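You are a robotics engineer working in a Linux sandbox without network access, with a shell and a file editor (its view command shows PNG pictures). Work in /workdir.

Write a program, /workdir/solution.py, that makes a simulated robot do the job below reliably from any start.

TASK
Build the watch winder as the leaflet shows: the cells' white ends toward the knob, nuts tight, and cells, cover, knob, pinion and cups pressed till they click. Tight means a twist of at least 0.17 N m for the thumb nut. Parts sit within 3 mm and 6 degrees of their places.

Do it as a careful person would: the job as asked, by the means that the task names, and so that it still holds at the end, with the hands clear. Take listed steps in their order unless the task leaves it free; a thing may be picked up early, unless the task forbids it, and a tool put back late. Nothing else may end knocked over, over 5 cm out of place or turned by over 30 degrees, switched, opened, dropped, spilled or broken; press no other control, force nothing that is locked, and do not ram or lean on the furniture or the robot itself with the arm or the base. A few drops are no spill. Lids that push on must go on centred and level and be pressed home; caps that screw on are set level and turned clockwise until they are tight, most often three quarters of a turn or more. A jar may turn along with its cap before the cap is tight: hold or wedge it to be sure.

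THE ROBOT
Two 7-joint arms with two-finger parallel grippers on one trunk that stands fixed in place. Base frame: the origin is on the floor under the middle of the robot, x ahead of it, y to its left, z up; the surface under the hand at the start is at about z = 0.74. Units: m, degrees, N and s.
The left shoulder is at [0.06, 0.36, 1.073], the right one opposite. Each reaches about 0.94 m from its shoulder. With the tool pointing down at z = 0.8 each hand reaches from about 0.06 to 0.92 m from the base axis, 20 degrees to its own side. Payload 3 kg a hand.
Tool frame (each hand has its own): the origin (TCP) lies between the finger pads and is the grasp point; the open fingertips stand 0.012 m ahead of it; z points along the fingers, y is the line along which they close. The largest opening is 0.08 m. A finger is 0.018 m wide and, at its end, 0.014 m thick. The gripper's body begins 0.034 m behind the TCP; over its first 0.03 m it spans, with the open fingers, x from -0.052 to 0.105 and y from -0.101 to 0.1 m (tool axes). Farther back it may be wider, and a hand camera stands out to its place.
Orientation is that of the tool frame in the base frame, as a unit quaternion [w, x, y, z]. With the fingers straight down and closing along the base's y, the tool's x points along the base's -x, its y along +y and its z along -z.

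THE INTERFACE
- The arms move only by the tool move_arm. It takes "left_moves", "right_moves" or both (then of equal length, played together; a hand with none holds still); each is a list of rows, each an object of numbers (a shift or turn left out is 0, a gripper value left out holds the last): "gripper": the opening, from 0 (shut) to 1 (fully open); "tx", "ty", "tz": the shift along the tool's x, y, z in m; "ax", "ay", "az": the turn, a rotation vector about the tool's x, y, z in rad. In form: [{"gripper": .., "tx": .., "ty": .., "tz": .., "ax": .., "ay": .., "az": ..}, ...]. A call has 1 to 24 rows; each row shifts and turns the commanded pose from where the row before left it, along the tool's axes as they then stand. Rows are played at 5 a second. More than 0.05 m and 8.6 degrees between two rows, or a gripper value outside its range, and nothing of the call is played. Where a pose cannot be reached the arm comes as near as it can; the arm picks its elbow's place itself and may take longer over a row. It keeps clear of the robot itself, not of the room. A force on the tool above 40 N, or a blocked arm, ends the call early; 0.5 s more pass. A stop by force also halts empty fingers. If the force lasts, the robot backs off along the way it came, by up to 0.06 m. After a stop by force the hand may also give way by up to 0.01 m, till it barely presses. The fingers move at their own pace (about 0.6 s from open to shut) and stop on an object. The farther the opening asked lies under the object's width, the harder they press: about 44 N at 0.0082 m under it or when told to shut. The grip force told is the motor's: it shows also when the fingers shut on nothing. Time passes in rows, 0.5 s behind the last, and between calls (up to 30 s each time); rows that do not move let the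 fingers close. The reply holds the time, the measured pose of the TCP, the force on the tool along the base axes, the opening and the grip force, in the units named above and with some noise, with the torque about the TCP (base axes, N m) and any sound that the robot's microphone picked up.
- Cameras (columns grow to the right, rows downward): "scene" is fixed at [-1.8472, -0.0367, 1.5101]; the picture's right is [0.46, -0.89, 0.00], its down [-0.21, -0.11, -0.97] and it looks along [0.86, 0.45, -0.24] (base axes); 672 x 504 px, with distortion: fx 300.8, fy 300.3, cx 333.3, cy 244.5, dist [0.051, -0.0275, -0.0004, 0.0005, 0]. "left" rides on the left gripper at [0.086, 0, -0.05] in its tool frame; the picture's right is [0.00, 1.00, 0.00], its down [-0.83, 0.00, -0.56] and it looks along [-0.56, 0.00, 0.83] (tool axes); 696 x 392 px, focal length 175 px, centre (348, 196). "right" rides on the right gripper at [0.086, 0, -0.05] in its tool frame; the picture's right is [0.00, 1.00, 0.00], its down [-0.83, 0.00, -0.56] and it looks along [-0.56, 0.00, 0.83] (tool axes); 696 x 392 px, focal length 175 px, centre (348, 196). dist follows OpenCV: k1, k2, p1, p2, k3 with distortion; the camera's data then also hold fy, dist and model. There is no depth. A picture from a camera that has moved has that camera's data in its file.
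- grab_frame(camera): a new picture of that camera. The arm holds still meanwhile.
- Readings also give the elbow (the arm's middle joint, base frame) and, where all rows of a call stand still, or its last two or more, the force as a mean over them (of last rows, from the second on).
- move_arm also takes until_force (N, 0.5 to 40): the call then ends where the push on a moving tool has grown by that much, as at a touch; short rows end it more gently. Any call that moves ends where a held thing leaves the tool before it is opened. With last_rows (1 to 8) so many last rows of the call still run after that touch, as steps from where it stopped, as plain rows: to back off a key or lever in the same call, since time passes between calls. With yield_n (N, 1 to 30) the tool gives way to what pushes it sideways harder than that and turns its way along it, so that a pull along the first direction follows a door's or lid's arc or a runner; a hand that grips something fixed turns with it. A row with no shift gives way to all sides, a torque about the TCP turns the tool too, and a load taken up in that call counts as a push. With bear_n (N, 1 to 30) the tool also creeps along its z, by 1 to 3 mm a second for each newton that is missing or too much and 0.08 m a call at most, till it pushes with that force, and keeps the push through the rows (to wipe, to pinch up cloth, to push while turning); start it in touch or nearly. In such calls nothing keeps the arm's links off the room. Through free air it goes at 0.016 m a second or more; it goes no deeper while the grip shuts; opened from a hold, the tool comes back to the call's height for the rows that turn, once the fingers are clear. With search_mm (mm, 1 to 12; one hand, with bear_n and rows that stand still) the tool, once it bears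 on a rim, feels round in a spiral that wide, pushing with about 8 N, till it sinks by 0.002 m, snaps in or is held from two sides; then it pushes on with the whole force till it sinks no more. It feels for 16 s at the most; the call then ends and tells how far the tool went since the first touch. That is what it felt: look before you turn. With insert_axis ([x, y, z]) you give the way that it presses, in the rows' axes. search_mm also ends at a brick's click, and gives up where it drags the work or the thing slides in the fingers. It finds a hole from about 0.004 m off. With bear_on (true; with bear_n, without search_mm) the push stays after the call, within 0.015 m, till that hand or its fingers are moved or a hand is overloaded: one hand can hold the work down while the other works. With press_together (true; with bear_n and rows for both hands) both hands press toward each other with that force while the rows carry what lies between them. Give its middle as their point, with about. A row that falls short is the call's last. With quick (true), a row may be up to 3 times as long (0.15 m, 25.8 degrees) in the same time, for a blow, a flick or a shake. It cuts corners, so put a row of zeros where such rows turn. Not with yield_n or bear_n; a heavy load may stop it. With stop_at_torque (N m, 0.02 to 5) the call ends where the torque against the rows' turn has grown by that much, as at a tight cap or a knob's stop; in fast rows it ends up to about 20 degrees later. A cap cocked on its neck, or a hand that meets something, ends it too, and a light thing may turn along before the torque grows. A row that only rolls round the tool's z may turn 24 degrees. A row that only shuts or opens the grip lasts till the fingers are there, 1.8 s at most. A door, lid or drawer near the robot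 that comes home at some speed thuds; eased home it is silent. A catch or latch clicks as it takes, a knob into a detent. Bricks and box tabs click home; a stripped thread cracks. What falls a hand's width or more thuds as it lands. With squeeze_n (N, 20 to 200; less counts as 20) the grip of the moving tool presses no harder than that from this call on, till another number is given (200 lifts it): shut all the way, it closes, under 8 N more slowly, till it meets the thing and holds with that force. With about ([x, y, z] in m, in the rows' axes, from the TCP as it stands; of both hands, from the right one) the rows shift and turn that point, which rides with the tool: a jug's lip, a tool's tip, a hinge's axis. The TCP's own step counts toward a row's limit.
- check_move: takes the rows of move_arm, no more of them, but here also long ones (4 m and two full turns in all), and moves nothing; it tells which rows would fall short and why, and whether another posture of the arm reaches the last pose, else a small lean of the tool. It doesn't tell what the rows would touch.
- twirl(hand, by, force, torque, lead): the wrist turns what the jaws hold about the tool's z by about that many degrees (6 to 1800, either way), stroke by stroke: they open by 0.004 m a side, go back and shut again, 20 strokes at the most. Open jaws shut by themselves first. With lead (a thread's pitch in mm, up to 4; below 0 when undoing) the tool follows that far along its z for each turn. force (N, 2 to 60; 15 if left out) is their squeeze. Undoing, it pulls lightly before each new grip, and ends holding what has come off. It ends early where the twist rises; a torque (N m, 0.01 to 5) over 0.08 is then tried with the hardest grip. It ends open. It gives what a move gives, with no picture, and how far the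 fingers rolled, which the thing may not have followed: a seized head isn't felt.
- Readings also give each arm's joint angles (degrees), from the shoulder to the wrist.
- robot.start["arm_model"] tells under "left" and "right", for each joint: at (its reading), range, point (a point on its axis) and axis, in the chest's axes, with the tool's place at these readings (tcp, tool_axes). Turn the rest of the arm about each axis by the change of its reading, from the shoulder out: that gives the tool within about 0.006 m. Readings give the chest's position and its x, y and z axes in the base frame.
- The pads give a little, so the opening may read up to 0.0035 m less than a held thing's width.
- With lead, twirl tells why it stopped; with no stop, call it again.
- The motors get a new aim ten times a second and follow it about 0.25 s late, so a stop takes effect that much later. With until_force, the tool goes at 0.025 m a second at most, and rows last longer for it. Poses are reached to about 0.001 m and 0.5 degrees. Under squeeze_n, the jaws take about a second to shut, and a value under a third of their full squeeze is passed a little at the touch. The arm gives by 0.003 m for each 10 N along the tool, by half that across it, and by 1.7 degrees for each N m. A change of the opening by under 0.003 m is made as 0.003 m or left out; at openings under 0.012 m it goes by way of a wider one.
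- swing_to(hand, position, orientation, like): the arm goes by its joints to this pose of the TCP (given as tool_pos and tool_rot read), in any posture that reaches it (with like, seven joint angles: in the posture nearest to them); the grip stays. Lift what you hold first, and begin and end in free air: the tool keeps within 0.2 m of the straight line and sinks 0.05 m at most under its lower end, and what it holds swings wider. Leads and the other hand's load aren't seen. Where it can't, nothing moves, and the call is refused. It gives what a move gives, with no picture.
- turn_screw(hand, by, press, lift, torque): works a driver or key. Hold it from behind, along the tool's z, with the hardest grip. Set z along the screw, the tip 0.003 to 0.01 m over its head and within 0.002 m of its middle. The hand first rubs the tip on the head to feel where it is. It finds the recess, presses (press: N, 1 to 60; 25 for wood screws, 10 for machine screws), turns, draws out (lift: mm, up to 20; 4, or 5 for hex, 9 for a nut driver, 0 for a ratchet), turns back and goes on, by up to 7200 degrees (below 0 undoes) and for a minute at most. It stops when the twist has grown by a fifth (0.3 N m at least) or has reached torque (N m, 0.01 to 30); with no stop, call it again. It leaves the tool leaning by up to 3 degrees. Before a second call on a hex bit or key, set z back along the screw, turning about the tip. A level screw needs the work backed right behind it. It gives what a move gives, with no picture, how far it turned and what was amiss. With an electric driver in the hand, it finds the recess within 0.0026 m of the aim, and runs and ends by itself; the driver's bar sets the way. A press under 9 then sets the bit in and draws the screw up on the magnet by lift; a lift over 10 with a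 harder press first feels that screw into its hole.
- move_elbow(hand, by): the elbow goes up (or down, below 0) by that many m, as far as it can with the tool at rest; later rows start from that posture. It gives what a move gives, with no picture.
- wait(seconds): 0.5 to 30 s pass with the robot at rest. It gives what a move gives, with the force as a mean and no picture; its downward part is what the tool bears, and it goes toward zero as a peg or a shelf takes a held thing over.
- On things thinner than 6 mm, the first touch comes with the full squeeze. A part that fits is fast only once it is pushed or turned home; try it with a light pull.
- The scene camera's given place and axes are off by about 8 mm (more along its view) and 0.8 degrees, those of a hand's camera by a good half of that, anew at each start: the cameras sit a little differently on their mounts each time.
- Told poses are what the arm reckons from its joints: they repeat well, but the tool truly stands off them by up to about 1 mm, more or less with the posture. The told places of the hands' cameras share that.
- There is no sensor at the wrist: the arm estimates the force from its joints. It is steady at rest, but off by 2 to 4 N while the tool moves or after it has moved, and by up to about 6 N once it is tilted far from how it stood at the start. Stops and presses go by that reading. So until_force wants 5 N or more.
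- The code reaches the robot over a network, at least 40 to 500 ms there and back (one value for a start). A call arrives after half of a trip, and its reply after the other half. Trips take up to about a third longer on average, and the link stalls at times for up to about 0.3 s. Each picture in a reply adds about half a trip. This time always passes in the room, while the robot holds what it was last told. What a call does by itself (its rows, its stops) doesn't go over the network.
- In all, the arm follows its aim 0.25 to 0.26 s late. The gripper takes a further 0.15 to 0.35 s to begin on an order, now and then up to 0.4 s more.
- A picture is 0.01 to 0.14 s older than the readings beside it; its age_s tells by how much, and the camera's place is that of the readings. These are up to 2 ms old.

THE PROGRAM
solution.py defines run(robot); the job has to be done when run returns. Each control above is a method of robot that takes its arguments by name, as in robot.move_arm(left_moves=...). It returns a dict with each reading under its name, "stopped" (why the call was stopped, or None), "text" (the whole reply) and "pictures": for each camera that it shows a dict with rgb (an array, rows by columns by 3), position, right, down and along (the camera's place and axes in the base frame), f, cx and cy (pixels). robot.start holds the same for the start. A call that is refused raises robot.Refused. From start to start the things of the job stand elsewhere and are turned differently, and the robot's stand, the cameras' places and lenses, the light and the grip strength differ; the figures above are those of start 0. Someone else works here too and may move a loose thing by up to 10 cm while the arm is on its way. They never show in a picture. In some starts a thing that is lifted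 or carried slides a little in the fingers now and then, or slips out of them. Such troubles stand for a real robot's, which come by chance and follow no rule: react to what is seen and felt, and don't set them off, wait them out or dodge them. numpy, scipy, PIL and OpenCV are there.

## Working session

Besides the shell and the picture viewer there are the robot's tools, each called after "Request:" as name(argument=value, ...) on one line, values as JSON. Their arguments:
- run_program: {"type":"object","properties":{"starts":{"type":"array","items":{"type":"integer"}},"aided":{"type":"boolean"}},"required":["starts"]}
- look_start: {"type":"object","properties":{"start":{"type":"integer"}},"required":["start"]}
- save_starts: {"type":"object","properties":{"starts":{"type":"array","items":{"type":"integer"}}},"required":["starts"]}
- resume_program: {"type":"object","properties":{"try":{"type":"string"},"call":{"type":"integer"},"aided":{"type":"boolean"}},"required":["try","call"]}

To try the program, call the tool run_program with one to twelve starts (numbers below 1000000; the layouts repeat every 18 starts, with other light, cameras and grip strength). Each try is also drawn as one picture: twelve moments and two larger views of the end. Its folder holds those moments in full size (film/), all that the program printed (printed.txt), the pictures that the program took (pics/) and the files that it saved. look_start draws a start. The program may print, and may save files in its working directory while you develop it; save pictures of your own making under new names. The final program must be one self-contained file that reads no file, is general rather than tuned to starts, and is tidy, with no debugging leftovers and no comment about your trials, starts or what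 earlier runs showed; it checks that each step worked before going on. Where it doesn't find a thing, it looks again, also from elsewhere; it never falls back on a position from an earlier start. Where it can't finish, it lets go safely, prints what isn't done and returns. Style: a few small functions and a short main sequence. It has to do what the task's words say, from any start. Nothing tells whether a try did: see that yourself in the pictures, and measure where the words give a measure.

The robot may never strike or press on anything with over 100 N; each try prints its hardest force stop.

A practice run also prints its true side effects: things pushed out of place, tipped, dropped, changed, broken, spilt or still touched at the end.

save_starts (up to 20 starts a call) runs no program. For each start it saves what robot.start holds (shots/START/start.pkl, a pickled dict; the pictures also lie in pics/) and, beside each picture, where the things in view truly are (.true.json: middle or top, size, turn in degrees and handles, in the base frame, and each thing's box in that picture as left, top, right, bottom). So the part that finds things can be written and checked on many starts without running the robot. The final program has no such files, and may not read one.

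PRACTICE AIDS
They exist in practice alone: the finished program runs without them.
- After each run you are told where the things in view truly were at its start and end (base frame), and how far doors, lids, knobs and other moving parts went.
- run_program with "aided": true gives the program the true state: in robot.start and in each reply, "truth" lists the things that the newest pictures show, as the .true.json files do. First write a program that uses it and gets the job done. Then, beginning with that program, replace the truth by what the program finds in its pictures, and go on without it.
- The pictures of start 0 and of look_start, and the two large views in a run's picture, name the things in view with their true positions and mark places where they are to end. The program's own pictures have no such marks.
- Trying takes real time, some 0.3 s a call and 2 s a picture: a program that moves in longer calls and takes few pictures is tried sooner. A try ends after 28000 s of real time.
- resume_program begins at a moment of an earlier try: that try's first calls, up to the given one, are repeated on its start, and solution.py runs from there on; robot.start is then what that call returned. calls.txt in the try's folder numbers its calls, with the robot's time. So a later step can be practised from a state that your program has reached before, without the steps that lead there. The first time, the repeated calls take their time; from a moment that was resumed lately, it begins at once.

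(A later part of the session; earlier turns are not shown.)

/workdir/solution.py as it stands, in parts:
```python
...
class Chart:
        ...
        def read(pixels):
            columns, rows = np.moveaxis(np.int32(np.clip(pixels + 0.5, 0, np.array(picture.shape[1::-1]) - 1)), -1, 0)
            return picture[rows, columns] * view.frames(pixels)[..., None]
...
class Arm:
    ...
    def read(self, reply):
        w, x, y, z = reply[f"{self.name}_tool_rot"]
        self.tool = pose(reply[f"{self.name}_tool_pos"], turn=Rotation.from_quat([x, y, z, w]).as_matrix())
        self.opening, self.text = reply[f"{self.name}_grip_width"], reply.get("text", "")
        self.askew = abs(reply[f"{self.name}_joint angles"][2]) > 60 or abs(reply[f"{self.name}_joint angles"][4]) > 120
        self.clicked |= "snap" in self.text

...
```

View /workdir/pics/a.png

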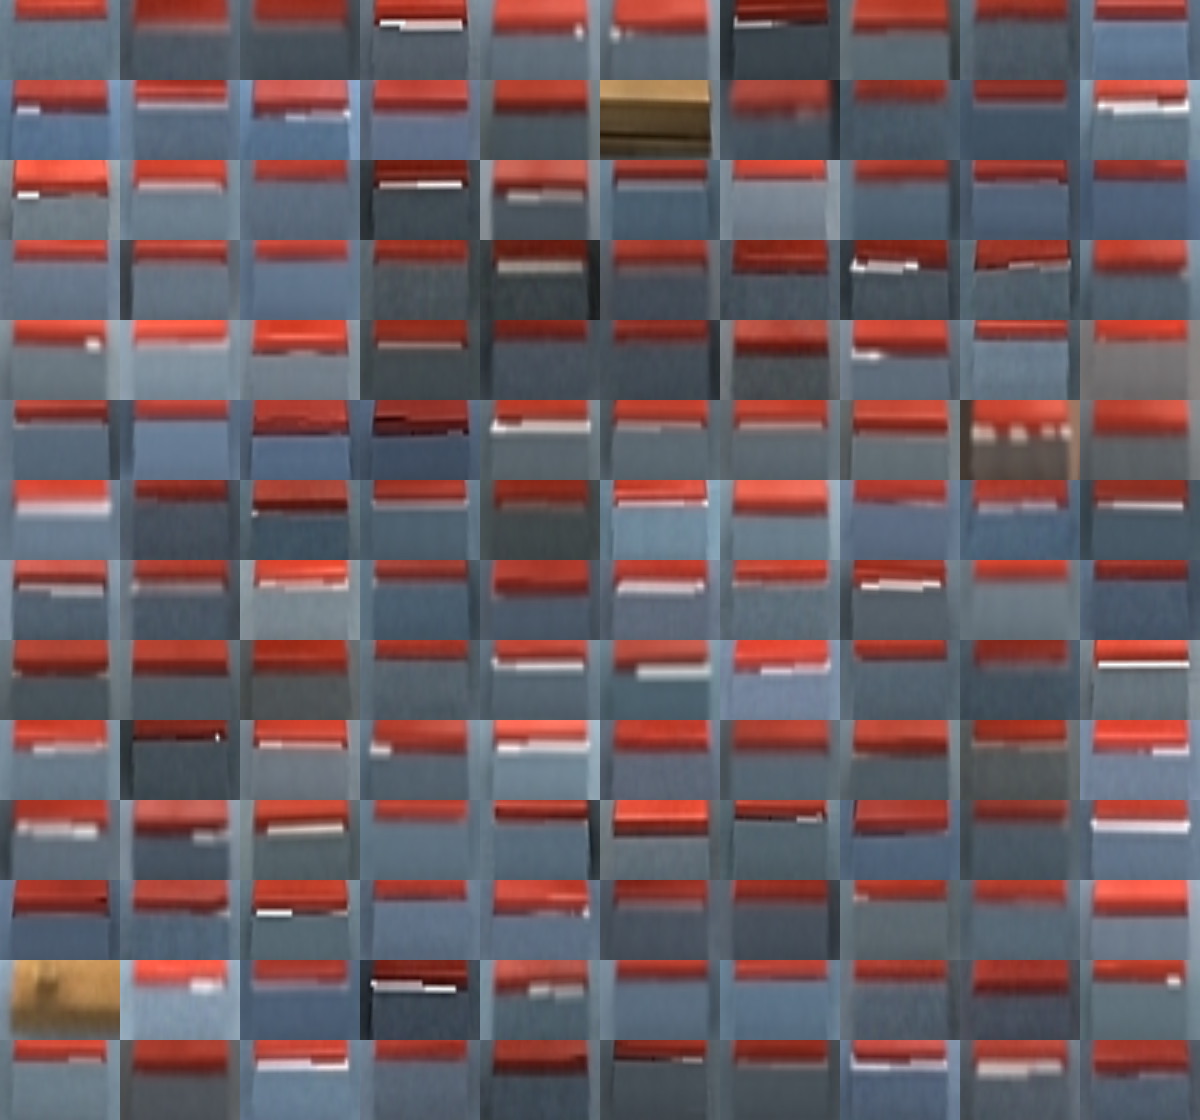

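```bash
cd /workdir; cat dev/build.sh; diff -r src /tmp/src_046 && echo same; dev/build.sh; wc -l solution.py; python -m pyflakes solution.py 2>&1 | head; grep -n "open(\|imwrite\|pickle\|truth\|np.save\|np.load" solution.py; python -c "import ast;ast.parse(open('solution.py').read());print('ok')"; md5sum solution.py
```

```text
#!/bin/sh
# build.sh [extra files]: solution.py = src + extras
cd /workdir && cat src/*.py "$@" > solution.py && python3 -c "import ast;ast.parse(open('/workdir/solution.py').read())" && wc -l solution.py
same
1790 solution.py
1790 solution.py
python3.13: No module named pyflakes
ok
afd574f84050fc4d49fcefb8a7db4c66  solution.py
```

```bash
cd /workdir; sed -n 1,520p solution.py
```

```text
"""Builds the watch winder in the order of its leaflet, guided by the hand cameras, force and sound."""
import itertools
from copy import copy
from dataclasses import dataclass
from functools import lru_cache

import cv2
import numpy as np
from numpy.lib.stride_tricks import sliding_window_view
from scipy.ndimage import median_filter
from scipy.spatial import cKDTree
from scipy.spatial.transform import Rotation
from scipy.stats import siegelslopes

MM = 0.001
TABLE = 0.74
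DOWN = np.diag([-1.0, 1.0, -1.0])
SQUARE = (1, -1), (1, 1), (-1, 1), (-1, -1)


class Trouble(Exception):
    """A step did not work."""


# ---------------------------------------------------------------- poses and solids

def pose(position=(0, 0, 0), yaw=0.0, turn=None):
    """A 4 x 4 pose from a position and a yaw in degrees, or a rotation matrix."""
    result = np.eye(4)
    result[:3, :3] = Rotation.from_euler("z", yaw, degrees=True).as_matrix() if turn is None else turn
    result[:3, 3] = position
    return result


def carry(frame, points):
    return np.asarray(points) @ frame[:3, :3].T + frame[:3, 3]


def yaw_of(frame):
    return np.degrees(np.arctan2(frame[1, 0] - frame[0, 1], frame[0, 0] + frame[1, 1]))


def raised(frame, height):
    return pose((0, 0, height)) @ frame


def at_height(frame, height):
    return raised(frame, height - frame[2, 3])


def levelled(frame):
    return pose(frame[:3, 3], yaw_of(frame))


def apart(first, second):
    """The level distance between two poses."""
    return np.linalg.norm((first - second)[:2, 3])


def alike(first, second, turn=0.1):
    """Whether two poses are within a few mm and a turn (rad) of each other."""
    return apart(first, second) < 6 * MM and abs(first - second).max() < turn


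def wrap(angle, period=360):
    return (angle + period / 2) % period - period / 2


def unit(vectors):
    return vectors / np.maximum(np.linalg.norm(vectors, axis=-1, keepdims=True), 1e-12)


class Solid:
    """A convex solid between two rings of corners (mm), with points along its edges.

    `edges` says which of them a camera can make out: l(ow ring), h(igh ring), s(ides).
    """

    def __init__(self, low, high, edges="lhs"):
        low, high = np.array(low, float) * MM, np.array(high, float) * MM
        self.corners = np.vstack([low, high])
        along = np.roll(low, -1, 0) - low
        top = unit(np.cross(along[0], along[1]))
        sides = unit(np.cross(along, high - low))
        self.normals = np.vstack([sides, -top, top])
        self.offsets = (self.normals * np.vstack([low, low[0], high[0]])).sum(1)
        rows = []
        for i in range(len(low)):
            lines = {"l": (low[i - 1], low[i], -top, True), "h": (high[i - 1], high[i], top, True),
                     "s": (low[i], high[i], sides[i], len(low) < 8)}
            for start, end, face, sharp in (lines[key] for key in edges):
                count = int(np.clip(np.linalg.norm(end - start) / (2 * MM), 1, 60))
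                rows += [[*(start + (end - start) * (k + 0.5) / count), *unit(end - start), *sides[i - 1], *face, sharp]
                         for k in range(count)]
        self.edges = np.array(rows).reshape(-1, 13)
        self.cloud, self.wires = np.vstack([self.corners.mean(0), self.wire_frame(10 * MM)]), self.wire_frame(1.5 * MM)

    def wire_frame(self, spacing):
        low, high = np.split(self.corners, 2)
        lines = zip([*low, *high, *low], [*np.roll(low, 1, 0), *np.roll(high, 1, 0), *high])
        return np.vstack([np.linspace(a, b, int(np.linalg.norm(b - a) / spacing) + 1, False) for a, b in lines])

    def moved(self, frame, edges="lhs"):
        return Solid(*np.split(carry(frame, self.corners) / MM, 2), edges)

    def holds(self, points, margin):
        return (points @ self.normals.T < self.offsets + margin).all(-1)

    def hides(self, points, eye, margin):
        """Whether the lines from the points to the eye pass through the solid."""
        gap = self.offsets + margin - points @ self.normals.T
        rate = (eye - points) @ self.normals.T
        reach = gap / np.where(abs(rate) < 1e-12, 1e-12, rate)
        enter = np.where(rate < 0, reach, 0).max(1)
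        leave = np.where(rate >= 0, reach, 1).min(1)
        return enter < leave


def box(length, width, z0, z1, x=0, y=0, edges="lhs"):
    ring = [(x + a * length / 2, y + b * width / 2) for a, b in SQUARE]
    return Solid([(*c, z0) for c in ring], [(*c, z1) for c in ring], edges)


def circle(diameter):
    angles = np.linspace(0, 2 * np.pi, 40 if diameter > 20 else 24, endpoint=False)
    return np.stack([np.cos(angles), np.sin(angles)], 1) * diameter / 2


def disc(diameter, z0, z1, x=0, y=0, edges="lhs"):
    ring = circle(diameter) + (x, y)
    return Solid([(*c, z0) for c in ring], [(*c, z1) for c in ring], edges)


def mark(diameter, z, x=0, y=0):
    """The rim of a hole or dial in a top face."""
    return disc(diameter, z - 0.01, z, x, y, "h")


def bore(diameter):
    """The rim of a hole in the underside."""
    return disc(diameter, 0, 0.01, edges="l")


def rod(diameter, x0, x1):
    """A cylinder that lies along x."""
    ring = circle(diameter) + (0, diameter / 2)
    return Solid([(x0, *c) for c in ring], [(x1, *c) for c in ring])


# ---------------------------------------------------------------- the things of the job

@dataclass(eq=False)
class Kind:
    """A shape, its colours from above, the turn after which it repeats (0: round) and the TCP's height in a grasp."""

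    name: str
    solids: list
    patches: list = ()
    period: int = 0
    grip: float = 0
    shiny: bool = False
    tilt: float = 0

    def __post_init__(self):
        self.upright, self.turn, self.postures = self, np.eye(4), [self]
        self.edges = np.vstack([solid.edges for solid in self.solids])
        self.corners = np.vstack([solid.corners for solid in self.solids])
        self.cloud = np.vstack([solid.cloud for solid in self.solids])
        self.wires = np.vstack([solid.wires for solid in self.solids])
        self.size = np.linalg.norm(self.corners, axis=1).max()
        self.height = self.corners[:, 2].max()
        self.stress = np.float32([1, 1, 0.1 if self.shiny else 0.5])
        self.middle = (self.corners.min(0) + self.corners.max(0)) / 2
        self.long, self.tall = np.ptp(self.corners[:, :2]) > 0.1, self.height > 0.1
        self.round = bool(self.patches) and len(self.patches[0][1].corners) > 8 and self.tilt % 180 == 0

    def width(self, axis):
        """The width that fingers meet when they close along the axis."""
        met = [solid.corners for solid in self.solids if solid.corners[:, 2].max() > (self.grip - 12) * MM]
        return np.ptp(np.vstack(met) @ axis)


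@dataclass(eq=False)
class Thing:
    kind: Kind
    pose: np.ndarray
    halo: float = -0.15 * MM  # how far beyond its faces it counts as hiding others

    @property
    def place(self):
        return self.pose[:3, 3]

    @property
    def perched(self):
        """Whether it lies on or against something else than it was laid out on."""
        return self.kind is not BRIDGE and (self.place[2] > TABLE + 2 * MM or self.pose[2, 2] < 0.998)

    def hides(self, points, eye):
        inverse = np.linalg.inv(self.pose)
        points, eye = carry(inverse, points), carry(inverse, eye)
        hidden = np.zeros(len(points), bool)
        if (np.linalg.norm(np.cross(unit(eye - points), eye), axis=1) < self.kind.size).any():
            for solid in self.kind.solids:
                hidden |= solid.hides(points, eye, self.halo)
        return hidden

    def touches(self, other, margin):
        if np.linalg.norm(self.place - other.place) > self.kind.size + other.kind.size + margin:
            return False
        for outer, inner in ((self, other), (other, self)):
            points = carry(np.linalg.inv(outer.pose) @ inner.pose, inner.kind.cloud)
            points = points[np.linalg.norm(points, axis=1) < outer.kind.size + margin]
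            if len(points) and any(solid.holds(points, margin).any() for solid in outer.kind.solids):
                return True
        return False


def cloud_of(things):
    return np.vstack([carry(thing.pose, thing.kind.cloud) for thing in things])


@lru_cache
def hand_shape(opening):
    """The gripper in the tool's frame, at an opening in whole mm."""
    solids = [HOUSING.solids[0]]
    for side in (1, -1):
        rings = [[(x * wide, side * opening / 2 + (side + y) * thick / 2, z) for x, y in SQUARE]
                 for wide, thick, z in ((13, 30, -34), (10, 15, 13))]
        solids.append(Solid(*rings, edges=""))
    return Kind("hand", solids)


def add_toppled(kind, *tilts, roll=0, yaw=0, period=360, colour=None):
    """Adds the ways in which a kind lies after tipping about x, each with its origin under its widest part."""
    for tilt in tilts:
        turn = pose(turn=Rotation.from_euler("xzx", (roll, yaw, tilt), degrees=True).as_matrix())
        corners = carry(turn, kind.corners)
        waist = carry(turn, (0, 0, min(kind.solids[0].corners[-1, 2] - 2 * MM, 14.5 * MM)))
        turn[:3, 3] = -(corners[:, 0].min() + corners[:, 0].max()) / 2, -waist[1], -corners[:, 2].min()
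        grip = max(15, (waist[2] + turn[2, 3]) / MM, np.ptp(corners[:, 2]) / MM - 29)
        lying = Kind(kind.name, [solid.moved(turn) for solid in kind.solids],
                     [(colour or paint, solid.moved(turn)) for paint, solid in kind.patches],
                     kind.period if tilt == 180 else period, grip, kind.shiny, tilt)
        lying.upright, lying.turn = kind, turn
        kind.postures.append(lying)


def in_posture(thing):
    """The same thing, described by that of its postures to which it lies nearest."""
    kind = thing.kind.upright
    rolls = range(0, 360, 2 if kind is CELL else 180 if kind in (BRIDGE, SPACER) else 360)
    yaws = range(0, 360, 2 if kind.round else kind.period)
    twins = Rotation.from_euler("xz", list(itertools.product(rolls, yaws)), degrees=True).as_matrix()
    frame = thing.pose @ thing.kind.turn
    levelness = frame[2, :3] @ twins @ np.transpose([posture.turn[2, :3] for posture in kind.postures])
    levelness -= 1e-3 * abs(frame[2, :3] @ twins[:, :, :1])
    twin, posture = np.unravel_index(levelness.round(5).argmax(), levelness.shape)
    twin, posture = twins[twin], kind.postures[posture]
    return Thing(posture, frame @ pose(kind.middle - twin @ kind.middle, turn=twin) @ np.linalg.inv(posture.turn))


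def settled(kind, place):
    """How a thing that is let go on the table in this pose comes to rest."""
    thing = in_posture(Thing(kind, place))
    return Thing(thing.kind, at_height(levelled(thing.pose), TABLE))


def mirrored(make):
    return [make(side) for side in (1, -1)]


# Colours beside the table's, as logarithms: red over green, green over blue, lightness.
DARK, BLACK, STEEL, CREAM = (0.15, 0.1, -0.9), (0.1, 0.1, -1.2), (0.14, 0.11, 0.15), (0.17, 0.18, 0.3)
GOLD, BROWN, WOOD, WINE = (0.35, 0.82, -0.15), (0.48, 0.34, -0.53), (0.4, 0.48, -0.1), (0.68, 0.04, -0.86)
RED, GREEN, BLUE, CUSHION = (0.95, 0.27, -0.3), (-0.38, 0.4, -0.36), (0.0, -0.15, -0.25), (0.21, 0.27, 0.15)

CAMERA_PROFILE = (-53, -100), (-53, -46), (-43, -33), (72, -33), (104, -55), (107, -100)
HOUSING = Kind("gripper and camera", [box(70, 210, -100, -33, edges=""),
                                      Solid(*[[(x, y, z) for x, z in CAMERA_PROFILE] for y in (-27, 27)], edges="")])
BASE = Kind("base", [box(223.9, 110, 3.7, 21.7),
                     *mirrored(lambda s: disc(6, 22, 70, 98 * s, 20, "")),
                     *mirrored(lambda s: disc(14, 22, 36, 52 * s, 20, "")),
                     *mirrored(lambda s: disc(6, 36, 58, 52 * s, 20, "")),
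                     *mirrored(lambda s: disc(6, 22, 45, 17.5 * s, 20, "")),
                     *mirrored(lambda s: box(4, 21, 22, 36, 57 * s, -38, "")),
                     box(6, 21, 22, 36, 0, -38, ""), box(110, 21, 22, 24, 0, -38, ""), disc(6, 22, 32, 86, -38, "")],
            [(DARK, box(224, 110, 0, 22)), ((0.1, 0.1, -0.2), box(116, 21, 0, 22, 0, -38))], 360, 24)
SHOULDERS = mirrored(lambda s: mark(14, 36, 52 * s, 20))
FITTINGS = Kind("fittings of the base", [box(21, 25, 21.6, 21.7, 0, 20, "h"), box(118, 21, 22, 24, 0, -38, "h"),
                                         *SHOULDERS, *mirrored(lambda s: box(4, 21, 22, 36, 57 * s, -38, "h"))])
BASE_IN_DETAIL = Kind("base", [*BASE.solids, *SHOULDERS, *mirrored(lambda s: mark(5, 70, 98 * s, 20)),
                               *mirrored(lambda s: mark(6, 58, 52 * s, 20))])
COVERED_BASE = Kind("base", [*BASE_IN_DETAIL.solids, box(124.8, 28.3, 22, 43, 0, -38),
                             disc(24, 22, 36, 86, -38, "lh"), disc(21.5, 36, 38, 86, -38, "h")])
CELL = Kind("cell", [rod(13.7, -24.5, 12.5), rod(13.7, 12.5, 24.3)],
            [(GREEN, box(49, 14, 0, 8)), (CREAM, box(12, 14, 0, 14, 18.5))], 360, 13)
COVER = Kind("cover", [box(124.8, 28.3, 0, 20.3), box(119, 22.5, 0, 0.01, edges="l")],
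             [(BROWN, box(125, 28, 0, 20))], 180, 20)
KNOB = Kind("knob", [disc(24, 0, 14, edges="lh"), disc(21.5, 14, 16, edges="h"), bore(7)],
            [(STEEL, disc(23, 0, 16))], 0, 18, shiny=True)
MOTOR = Kind("motor", [box(20, 24, 0, 21.5, edges=""), box(20, 24, 21.5, 25, edges="h"), disc(3, 25, 38, edges="")],
             [(STEEL, box(20, 24, 0, 25)), (RED, box(20, 24, 21.5, 25))], 180, 30)
PINION = Kind("pinion", [disc(16.4, 0, 8), disc(12, 8, 14, edges="hs"), mark(3, 14), bore(3)],
              [(RED, disc(16, 0, 10))], 0, 13.5)
SMALL_GEAR = Kind("small gear", [disc(20, 0, 5), disc(12, 5, 13, edges="hs"), mark(4, 13), bore(4)],
                  [(CREAM, disc(18, 0, 9)), ((0.15, 0.15, -0.2), mark(4, 13))], 0, 19)
LARGE_GEAR = Kind("large gear", [disc(48.6, 0, 5), disc(15.3, 5, 23, edges="s"), disc(9.6, 23, 32, edges="hs")],
                  [(GOLD, disc(48, 0, 5))], 0, 22)
SPACER = Kind("spacer", [disc(16, 0, 29), mark(7.7, 29), bore(7.7)],
              [(STEEL, disc(16, 0, 29)), (BLACK, mark(7.7, 29))], 0, 27)
BRIDGE = Kind("bridge", [box(215.8, 31.7, 0, 6), box(60.4, 18.4, 5.99, 6, edges="h"),
                         *mirrored(lambda s: mark(7.4, 6, 98 * s)), *mirrored(lambda s: mark(17.7, 6, 52 * s))],
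              [(GOLD, box(216, 32, 0, 20)), (BROWN, box(60, 18, 0, 6))], 180, 13)
NUT = Kind("thumb nut", [disc(23.8, 4, 13), disc(12, 0, 4, edges="l"), mark(6.2, 13), bore(6.2)],
           [(GOLD, disc(24, 0, 13)), (DARK, mark(6, 13))], 0, 14)
CUP = Kind("cup", [disc(57.8, 2, 27), mark(53, 27)], [(WINE, disc(58, 0, 20))], 0, 24)
WATCH = [disc(51.7, 0, 23, edges="ls"), disc(46, 23, 25, edges="h"), disc(38, 26, 37, edges="h"), mark(34.4, 37)]
GOLD_WATCH = Kind("gold watch", WATCH, [((0.2, 0.35, 0.05), disc(50, 0, 33)), (CREAM, disc(33, 0, 33))], 360, 30)
SILVER_WATCH = Kind("silver watch", WATCH, [((0.17, 0.18, 0), disc(50, 0, 35)), (BLUE, disc(33, 0, 35))], 360, 30)
CELL_REST = Kind("cell rest", [box(132, 28, 0, 7.8),
                               *[box(6, 4, 7.8, 13, x, y, "") for x in (-56, -18, 18, 56) for y in (-9.7, 9.7)]],
                 [(WOOD, box(132, 28, 0, 8))], 180)
BRIDGE_REST = Kind("bridge rest", [box(162, 50, 0, 5), *mirrored(lambda s: box(14, 58, 0, 14, 72 * s))],
                   [(WOOD, box(162, 52, 0, 6))], 180)
LEAFLET = Kind("leaflet", [Solid([(193, -226, 0), (193, 226, 0), (-3, 226, 0), (-3, -226, 0)],
                                 [(97, -226, 265), (97, 226, 265), (93, 226, 265), (93, -226, 265)])])
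WATCHES = GOLD_WATCH, SILVER_WATCH
for part, tilts in ((KNOB, (90, 180)), (MOTOR, (90,)), (PINION, (103, 180, 90)), (SMALL_GEAR, (112, 180)),
                    (LARGE_GEAR, (123,)), (NUT, (90, 180)), (CUP, (90, 180))):
    add_toppled(part, *tilts)
for part in WATCHES:
    add_toppled(part, 90, 116, 180, colour=CUSHION)
add_toppled(SPACER, 90, period=180)
add_toppled(MOTOR, 90, yaw=90)
add_toppled(COVER, 90, 180, yaw=90)
add_toppled(COVER, 180, roll=90, yaw=90)
add_toppled(COVER, 180, roll=-90, yaw=90)
PARTS = [BRIDGE, COVER, CUP, LARGE_GEAR, GOLD_WATCH, SILVER_WATCH, CELL, MOTOR, NUT, PINION, SPACER, SMALL_GEAR, KNOB]


@dataclass(eq=False)
class Seat:
    """A part's place on the base (mm) and, as heights over it, where its guide begins and where it first bears."""

    kind: Kind
    place: tuple
    guide: float
    stop: float = 0
    click: float = 0  # where a fingertip presses it till it clicks

    def on(self, base):
        return base @ pose(np.array(self.place) * MM)


SEATS = [*mirrored(lambda s: Seat(CELL, (29 * s, -38, 25), 10, 5.5, 14)),
         Seat(KNOB, (86, -38, 22), 10, 1.3, 16), Seat(COVER, (0, -38, 22), 15, 1.3, 21),
         Seat(MOTOR, (0, 20, 8), 14), Seat(PINION, (0, 20, 35), 11, 1.3, 14),
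         *mirrored(lambda s: Seat(SMALL_GEAR, (17.5 * s, 20, 36), 9.5)),
         *mirrored(lambda s: Seat(LARGE_GEAR, (52 * s, 20, 36), 22.5)),
         *mirrored(lambda s: Seat(SPACER, (98 * s, 20, 22), 47.5)),
         Seat(BRIDGE, (0, 20, 51), 19),
         *mirrored(lambda s: Seat(NUT, (98 * s, 20, 57), 13, 6)),
         *mirrored(lambda s: Seat(CUP, (52 * s, 20, 59), 9, 1.3, 12)),
         Seat(GOLD_WATCH, (-52, 20, 71), 15), Seat(SILVER_WATCH, (52, 20, 71), 15)]


# ---------------------------------------------------------------- measuring by edges

class View:
    """A picture of a hand camera, with the hand as it stood."""

    def __init__(self, picture, arm):
        axes = np.stack([picture[key] for key in ("right", "down", "along")], 1)
        self.told = pose(picture["position"], turn=Rotation.from_matrix(axes).as_matrix())
        focus = picture["f"]
        self.lens = np.array([[focus, 0, picture["cx"] - 0.5], [0, focus, picture["cy"] - 0.5], [0, 0, 1]])
        self.image = picture["rgb"]
        self.arm, self.tool = arm, arm.tool
        self.hand = Thing(hand_shape(round(arm.opening / MM)), arm.tool)

    @property
    def camera(self):
        return self.told @ self.arm.mount

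    def project(self, points):
        local = carry(np.linalg.inv(self.camera), points) @ self.lens.T
        return local[..., :2] / np.maximum(local[..., 2:], 1e-6)

    def frames(self, pixels, margin=4):
        return ((pixels > margin) & (pixels < np.array(self.image.shape[1::-1]) - 1 - margin)).all(-1)


def sample(image, pixels):
    pixels = np.clip(pixels, -9, 9999).astype(np.float32)
    return np.float32(cv2.remap(image, pixels[..., 0], pixels[..., 1], cv2.INTER_LINEAR, None, cv2.BORDER_REPLICATE))


def outline(thing, view, blockers):
    """The edge points of a thing that the view shows, their pixels and the edges' normals there."""
    eye = view.camera[:3, 3]
    edges = thing.kind.edges
    sight = carry(np.linalg.inv(thing.pose), eye) - edges[:, :3]
    first, second = (sight * edges[:, 6:9]).sum(1) > 0, (sight * edges[:, 9:12]).sum(1) > 0
    edges = edges[(first ^ second) | (first & second & (edges[:, 12] > 0))]
    points, along = carry(thing.pose, edges[:, :3]), edges[:, 3:6] @ thing.pose[:3, :3].T
    seen = view.frames(view.project(points))
    for other in {thing, view.hand, *blockers}:
        seen[seen] = ~other.hides(points[seen], eye)
    pixels = view.project(points[seen])
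    normals = unit(view.project(points[seen] + along[seen] * 1e-4) - pixels) @ np.array([[0, -1], [1, 0]])
    return points[seen], pixels, normals


def edge_offsets(view, pixels, normals, reach):
    """How far along each normal the picture's nearest strong edge lies, and how clear it is."""
    steps = np.arange(-reach - 1, reach + 1.01, 0.25)
    lines = pixels[:, None] + normals[:, None] * steps[:, None]
    profile = sum(sample(view.image, lines + side * normals[:, None, ::-1] * (1, -1)) for side in (-0.8, 0, 0.8)) / 3
    slope = cv2.GaussianBlur(np.linalg.norm(profile[:, 6:] - profile[:, :-6], axis=2), (7, 1), 1.5)
    before, here, after, steps = slope[:, :-2], slope[:, 1:-1], slope[:, 2:], steps[4:-4]
    peaks = here * (here >= before) * (here > after)
    best = np.arange(len(pixels)), (peaks * np.exp(-0.5 * (steps / reach) ** 2)).argmax(1)
    shift = (before - after)[best] / np.minimum(2 * (before - 2 * here + after)[best], -1e-6)
    return steps[best[1]] + 0.25 * np.clip(shift, -1, 1), np.clip((peaks[best] - 5) / 20, 0, 1)


def twist(step):
    return pose(step[:3], turn=Rotation.from_rotvec(step[3:]).as_matrix())


def edge_equations(thing, view, blockers, reach):
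    """Per edge point: its offset, its clarity and how a twist of the thing or the camera moves it."""
    points, pixels, normals = outline(thing, view, blockers)
    if len(points) == 0:
        return np.zeros((0, 14))
    local = carry(np.linalg.inv(view.camera), points)
    lean = (normals * local[:, :2]).sum(1) / local[:, 2]
    by_camera = np.column_stack([normals, -lean]) * view.lens[0, 0] / local[:, 2:]
    by_thing = by_camera @ view.camera[:3, :3].T @ thing.pose[:3, :3]
    own = carry(np.linalg.inv(thing.pose), points)
    return np.column_stack([*edge_offsets(view, pixels, normals, reach), by_thing, np.cross(own, by_thing),
                            -by_camera, -np.cross(local, by_camera)])


def refine(things, views, play, blockers=(), reaches=(3, 2, 1.5), mount_play=(0, 0, 0, 0, 0, 0)):
    """Fits the things' poses, and on request the camera's mount, to the edges in the views.

    The plays are the expected errors in mm and degrees. Returns the share of edges that agree.
    """
    scale = (np.array([*[play] * len(things), mount_play]) * np.repeat([MM, np.pi / 180], 3)).ravel()
    moved, agreement = np.zeros(len(scale)), 0.0
    for reach in reaches:
        blocks = [np.vstack([edge_equations(thing, view, blockers, reach) for view in views]) for thing in things]
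        offsets, clarity = np.vstack(blocks)[:, :2].T
        if len(offsets) < 10:
            return 0.0
        rows = np.vstack([np.hstack([np.kron(np.eye(len(things))[i], block[:, 2:8]), block[:, 8:]])
                          for i, block in enumerate(blocks)]) * scale
        step = np.zeros(len(scale))
        for width in reach * np.array([0.6, 0.4, 0.3, 0.25, 0.25, 0.25]):
            weights = clarity / (1 + ((rows @ step - offsets) / width) ** 2)
            stiffness = rows.T @ (rows * weights[:, None]) + np.eye(len(scale))
            step = np.linalg.solve(stiffness, rows.T @ (weights * offsets) - moved)
        moved += step
        *shifts, mount_shift = (step * scale).reshape(-1, 6)
        for thing, shift in zip(things, shifts):
            thing.pose = thing.pose @ twist(shift)
        views[0].arm.mount = views[0].arm.mount @ twist(mount_shift)
        agreement = np.mean(clarity * (abs(rows @ step - offsets) < 0.8))
    return agreement


def evidence(thing, views, blockers):
    """How many more of a thing's edge points the views bear out than chance would."""
    offsets, clarity = np.vstack([edge_equations(thing, view, blockers, 1.5) for view in views])[:, :2].T
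    return (clarity * (abs(offsets) < 0.8) - 0.33).sum()


def best_fit(thing, views, blockers, reaches, play, shifts):
    """Fits a thing from its pose and, lest that catch a wrong edge, from shifted ones (mm); returns the agreement."""
    start, best, result = thing.pose, -1e6, 0.0
    for shift in [(0, 0, 0), *shifts]:
        trial = Thing(thing.kind, start @ pose(np.array(shift) * MM))
        agreement = refine([trial], views, play, blockers, reaches)
        rating = evidence(trial, views, blockers)
        if rating > best + 0.2 * abs(best) + 8:
            thing.pose, best, result = trial.pose, rating, agreement
        if result > 0.85:
            break
    return result


def measure(thing, views, blockers=(), reaches=(4, 2, 1.5)):
    """Fits the place of a thing whose height and slope are known."""
    play = 3, 3, 0, 0, 0, 0 if thing.kind.round or thing.kind.tall else 4
    shifts = (7, 0, 0), (-7, 0, 0), (0, 6, 0), (0, -6, 0), (14, 0, 0), (-14, 0, 0)
    return best_fit(thing, views, blockers, reaches, play, shifts)


# ---------------------------------------------------------------- finding by colour

class Chart:
    """Views laid over each other as if seen from straight above, in colours relative to the table's."""

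    def __init__(self, views, table=None, screens=(), low=(0.24, -0.72), high=(1.02, 0.64)):
        self.low, self.high = np.array(low), np.array(high)
        self.layers = {view: weighted_colours(view, table, screens) for view in views}

    def colours(self, height, grid):
        plane = np.array([[grid, 0, self.low[0]], [0, grid, self.low[1]], [0, 0, TABLE + height], [0, 0, 1]])
        size, flags = np.int32((self.high - self.low) / grid), cv2.INTER_LINEAR | cv2.WARP_INVERSE_MAP
        total = sum(cv2.warpPerspective(layer, view.lens @ np.linalg.inv(view.camera)[:3] @ plane, size, flags=flags)
                    for view, layer in self.layers.items())
        return total[..., :3] / (total[..., 3:] + 1e-12), total[..., 3] > 0

    def table(self, grid=3 * MM):
        """The outline of the table top, and the leaflet: it stands where the bare top ends nearest."""
        colours, seen = self.colours(0, grid)
        plain = seen & (np.linalg.norm(colours[..., :2], axis=2) < 0.14)
        bare = cv2.morphologyEx(np.uint8(plain), cv2.MORPH_OPEN, np.ones((5, 5)))
```

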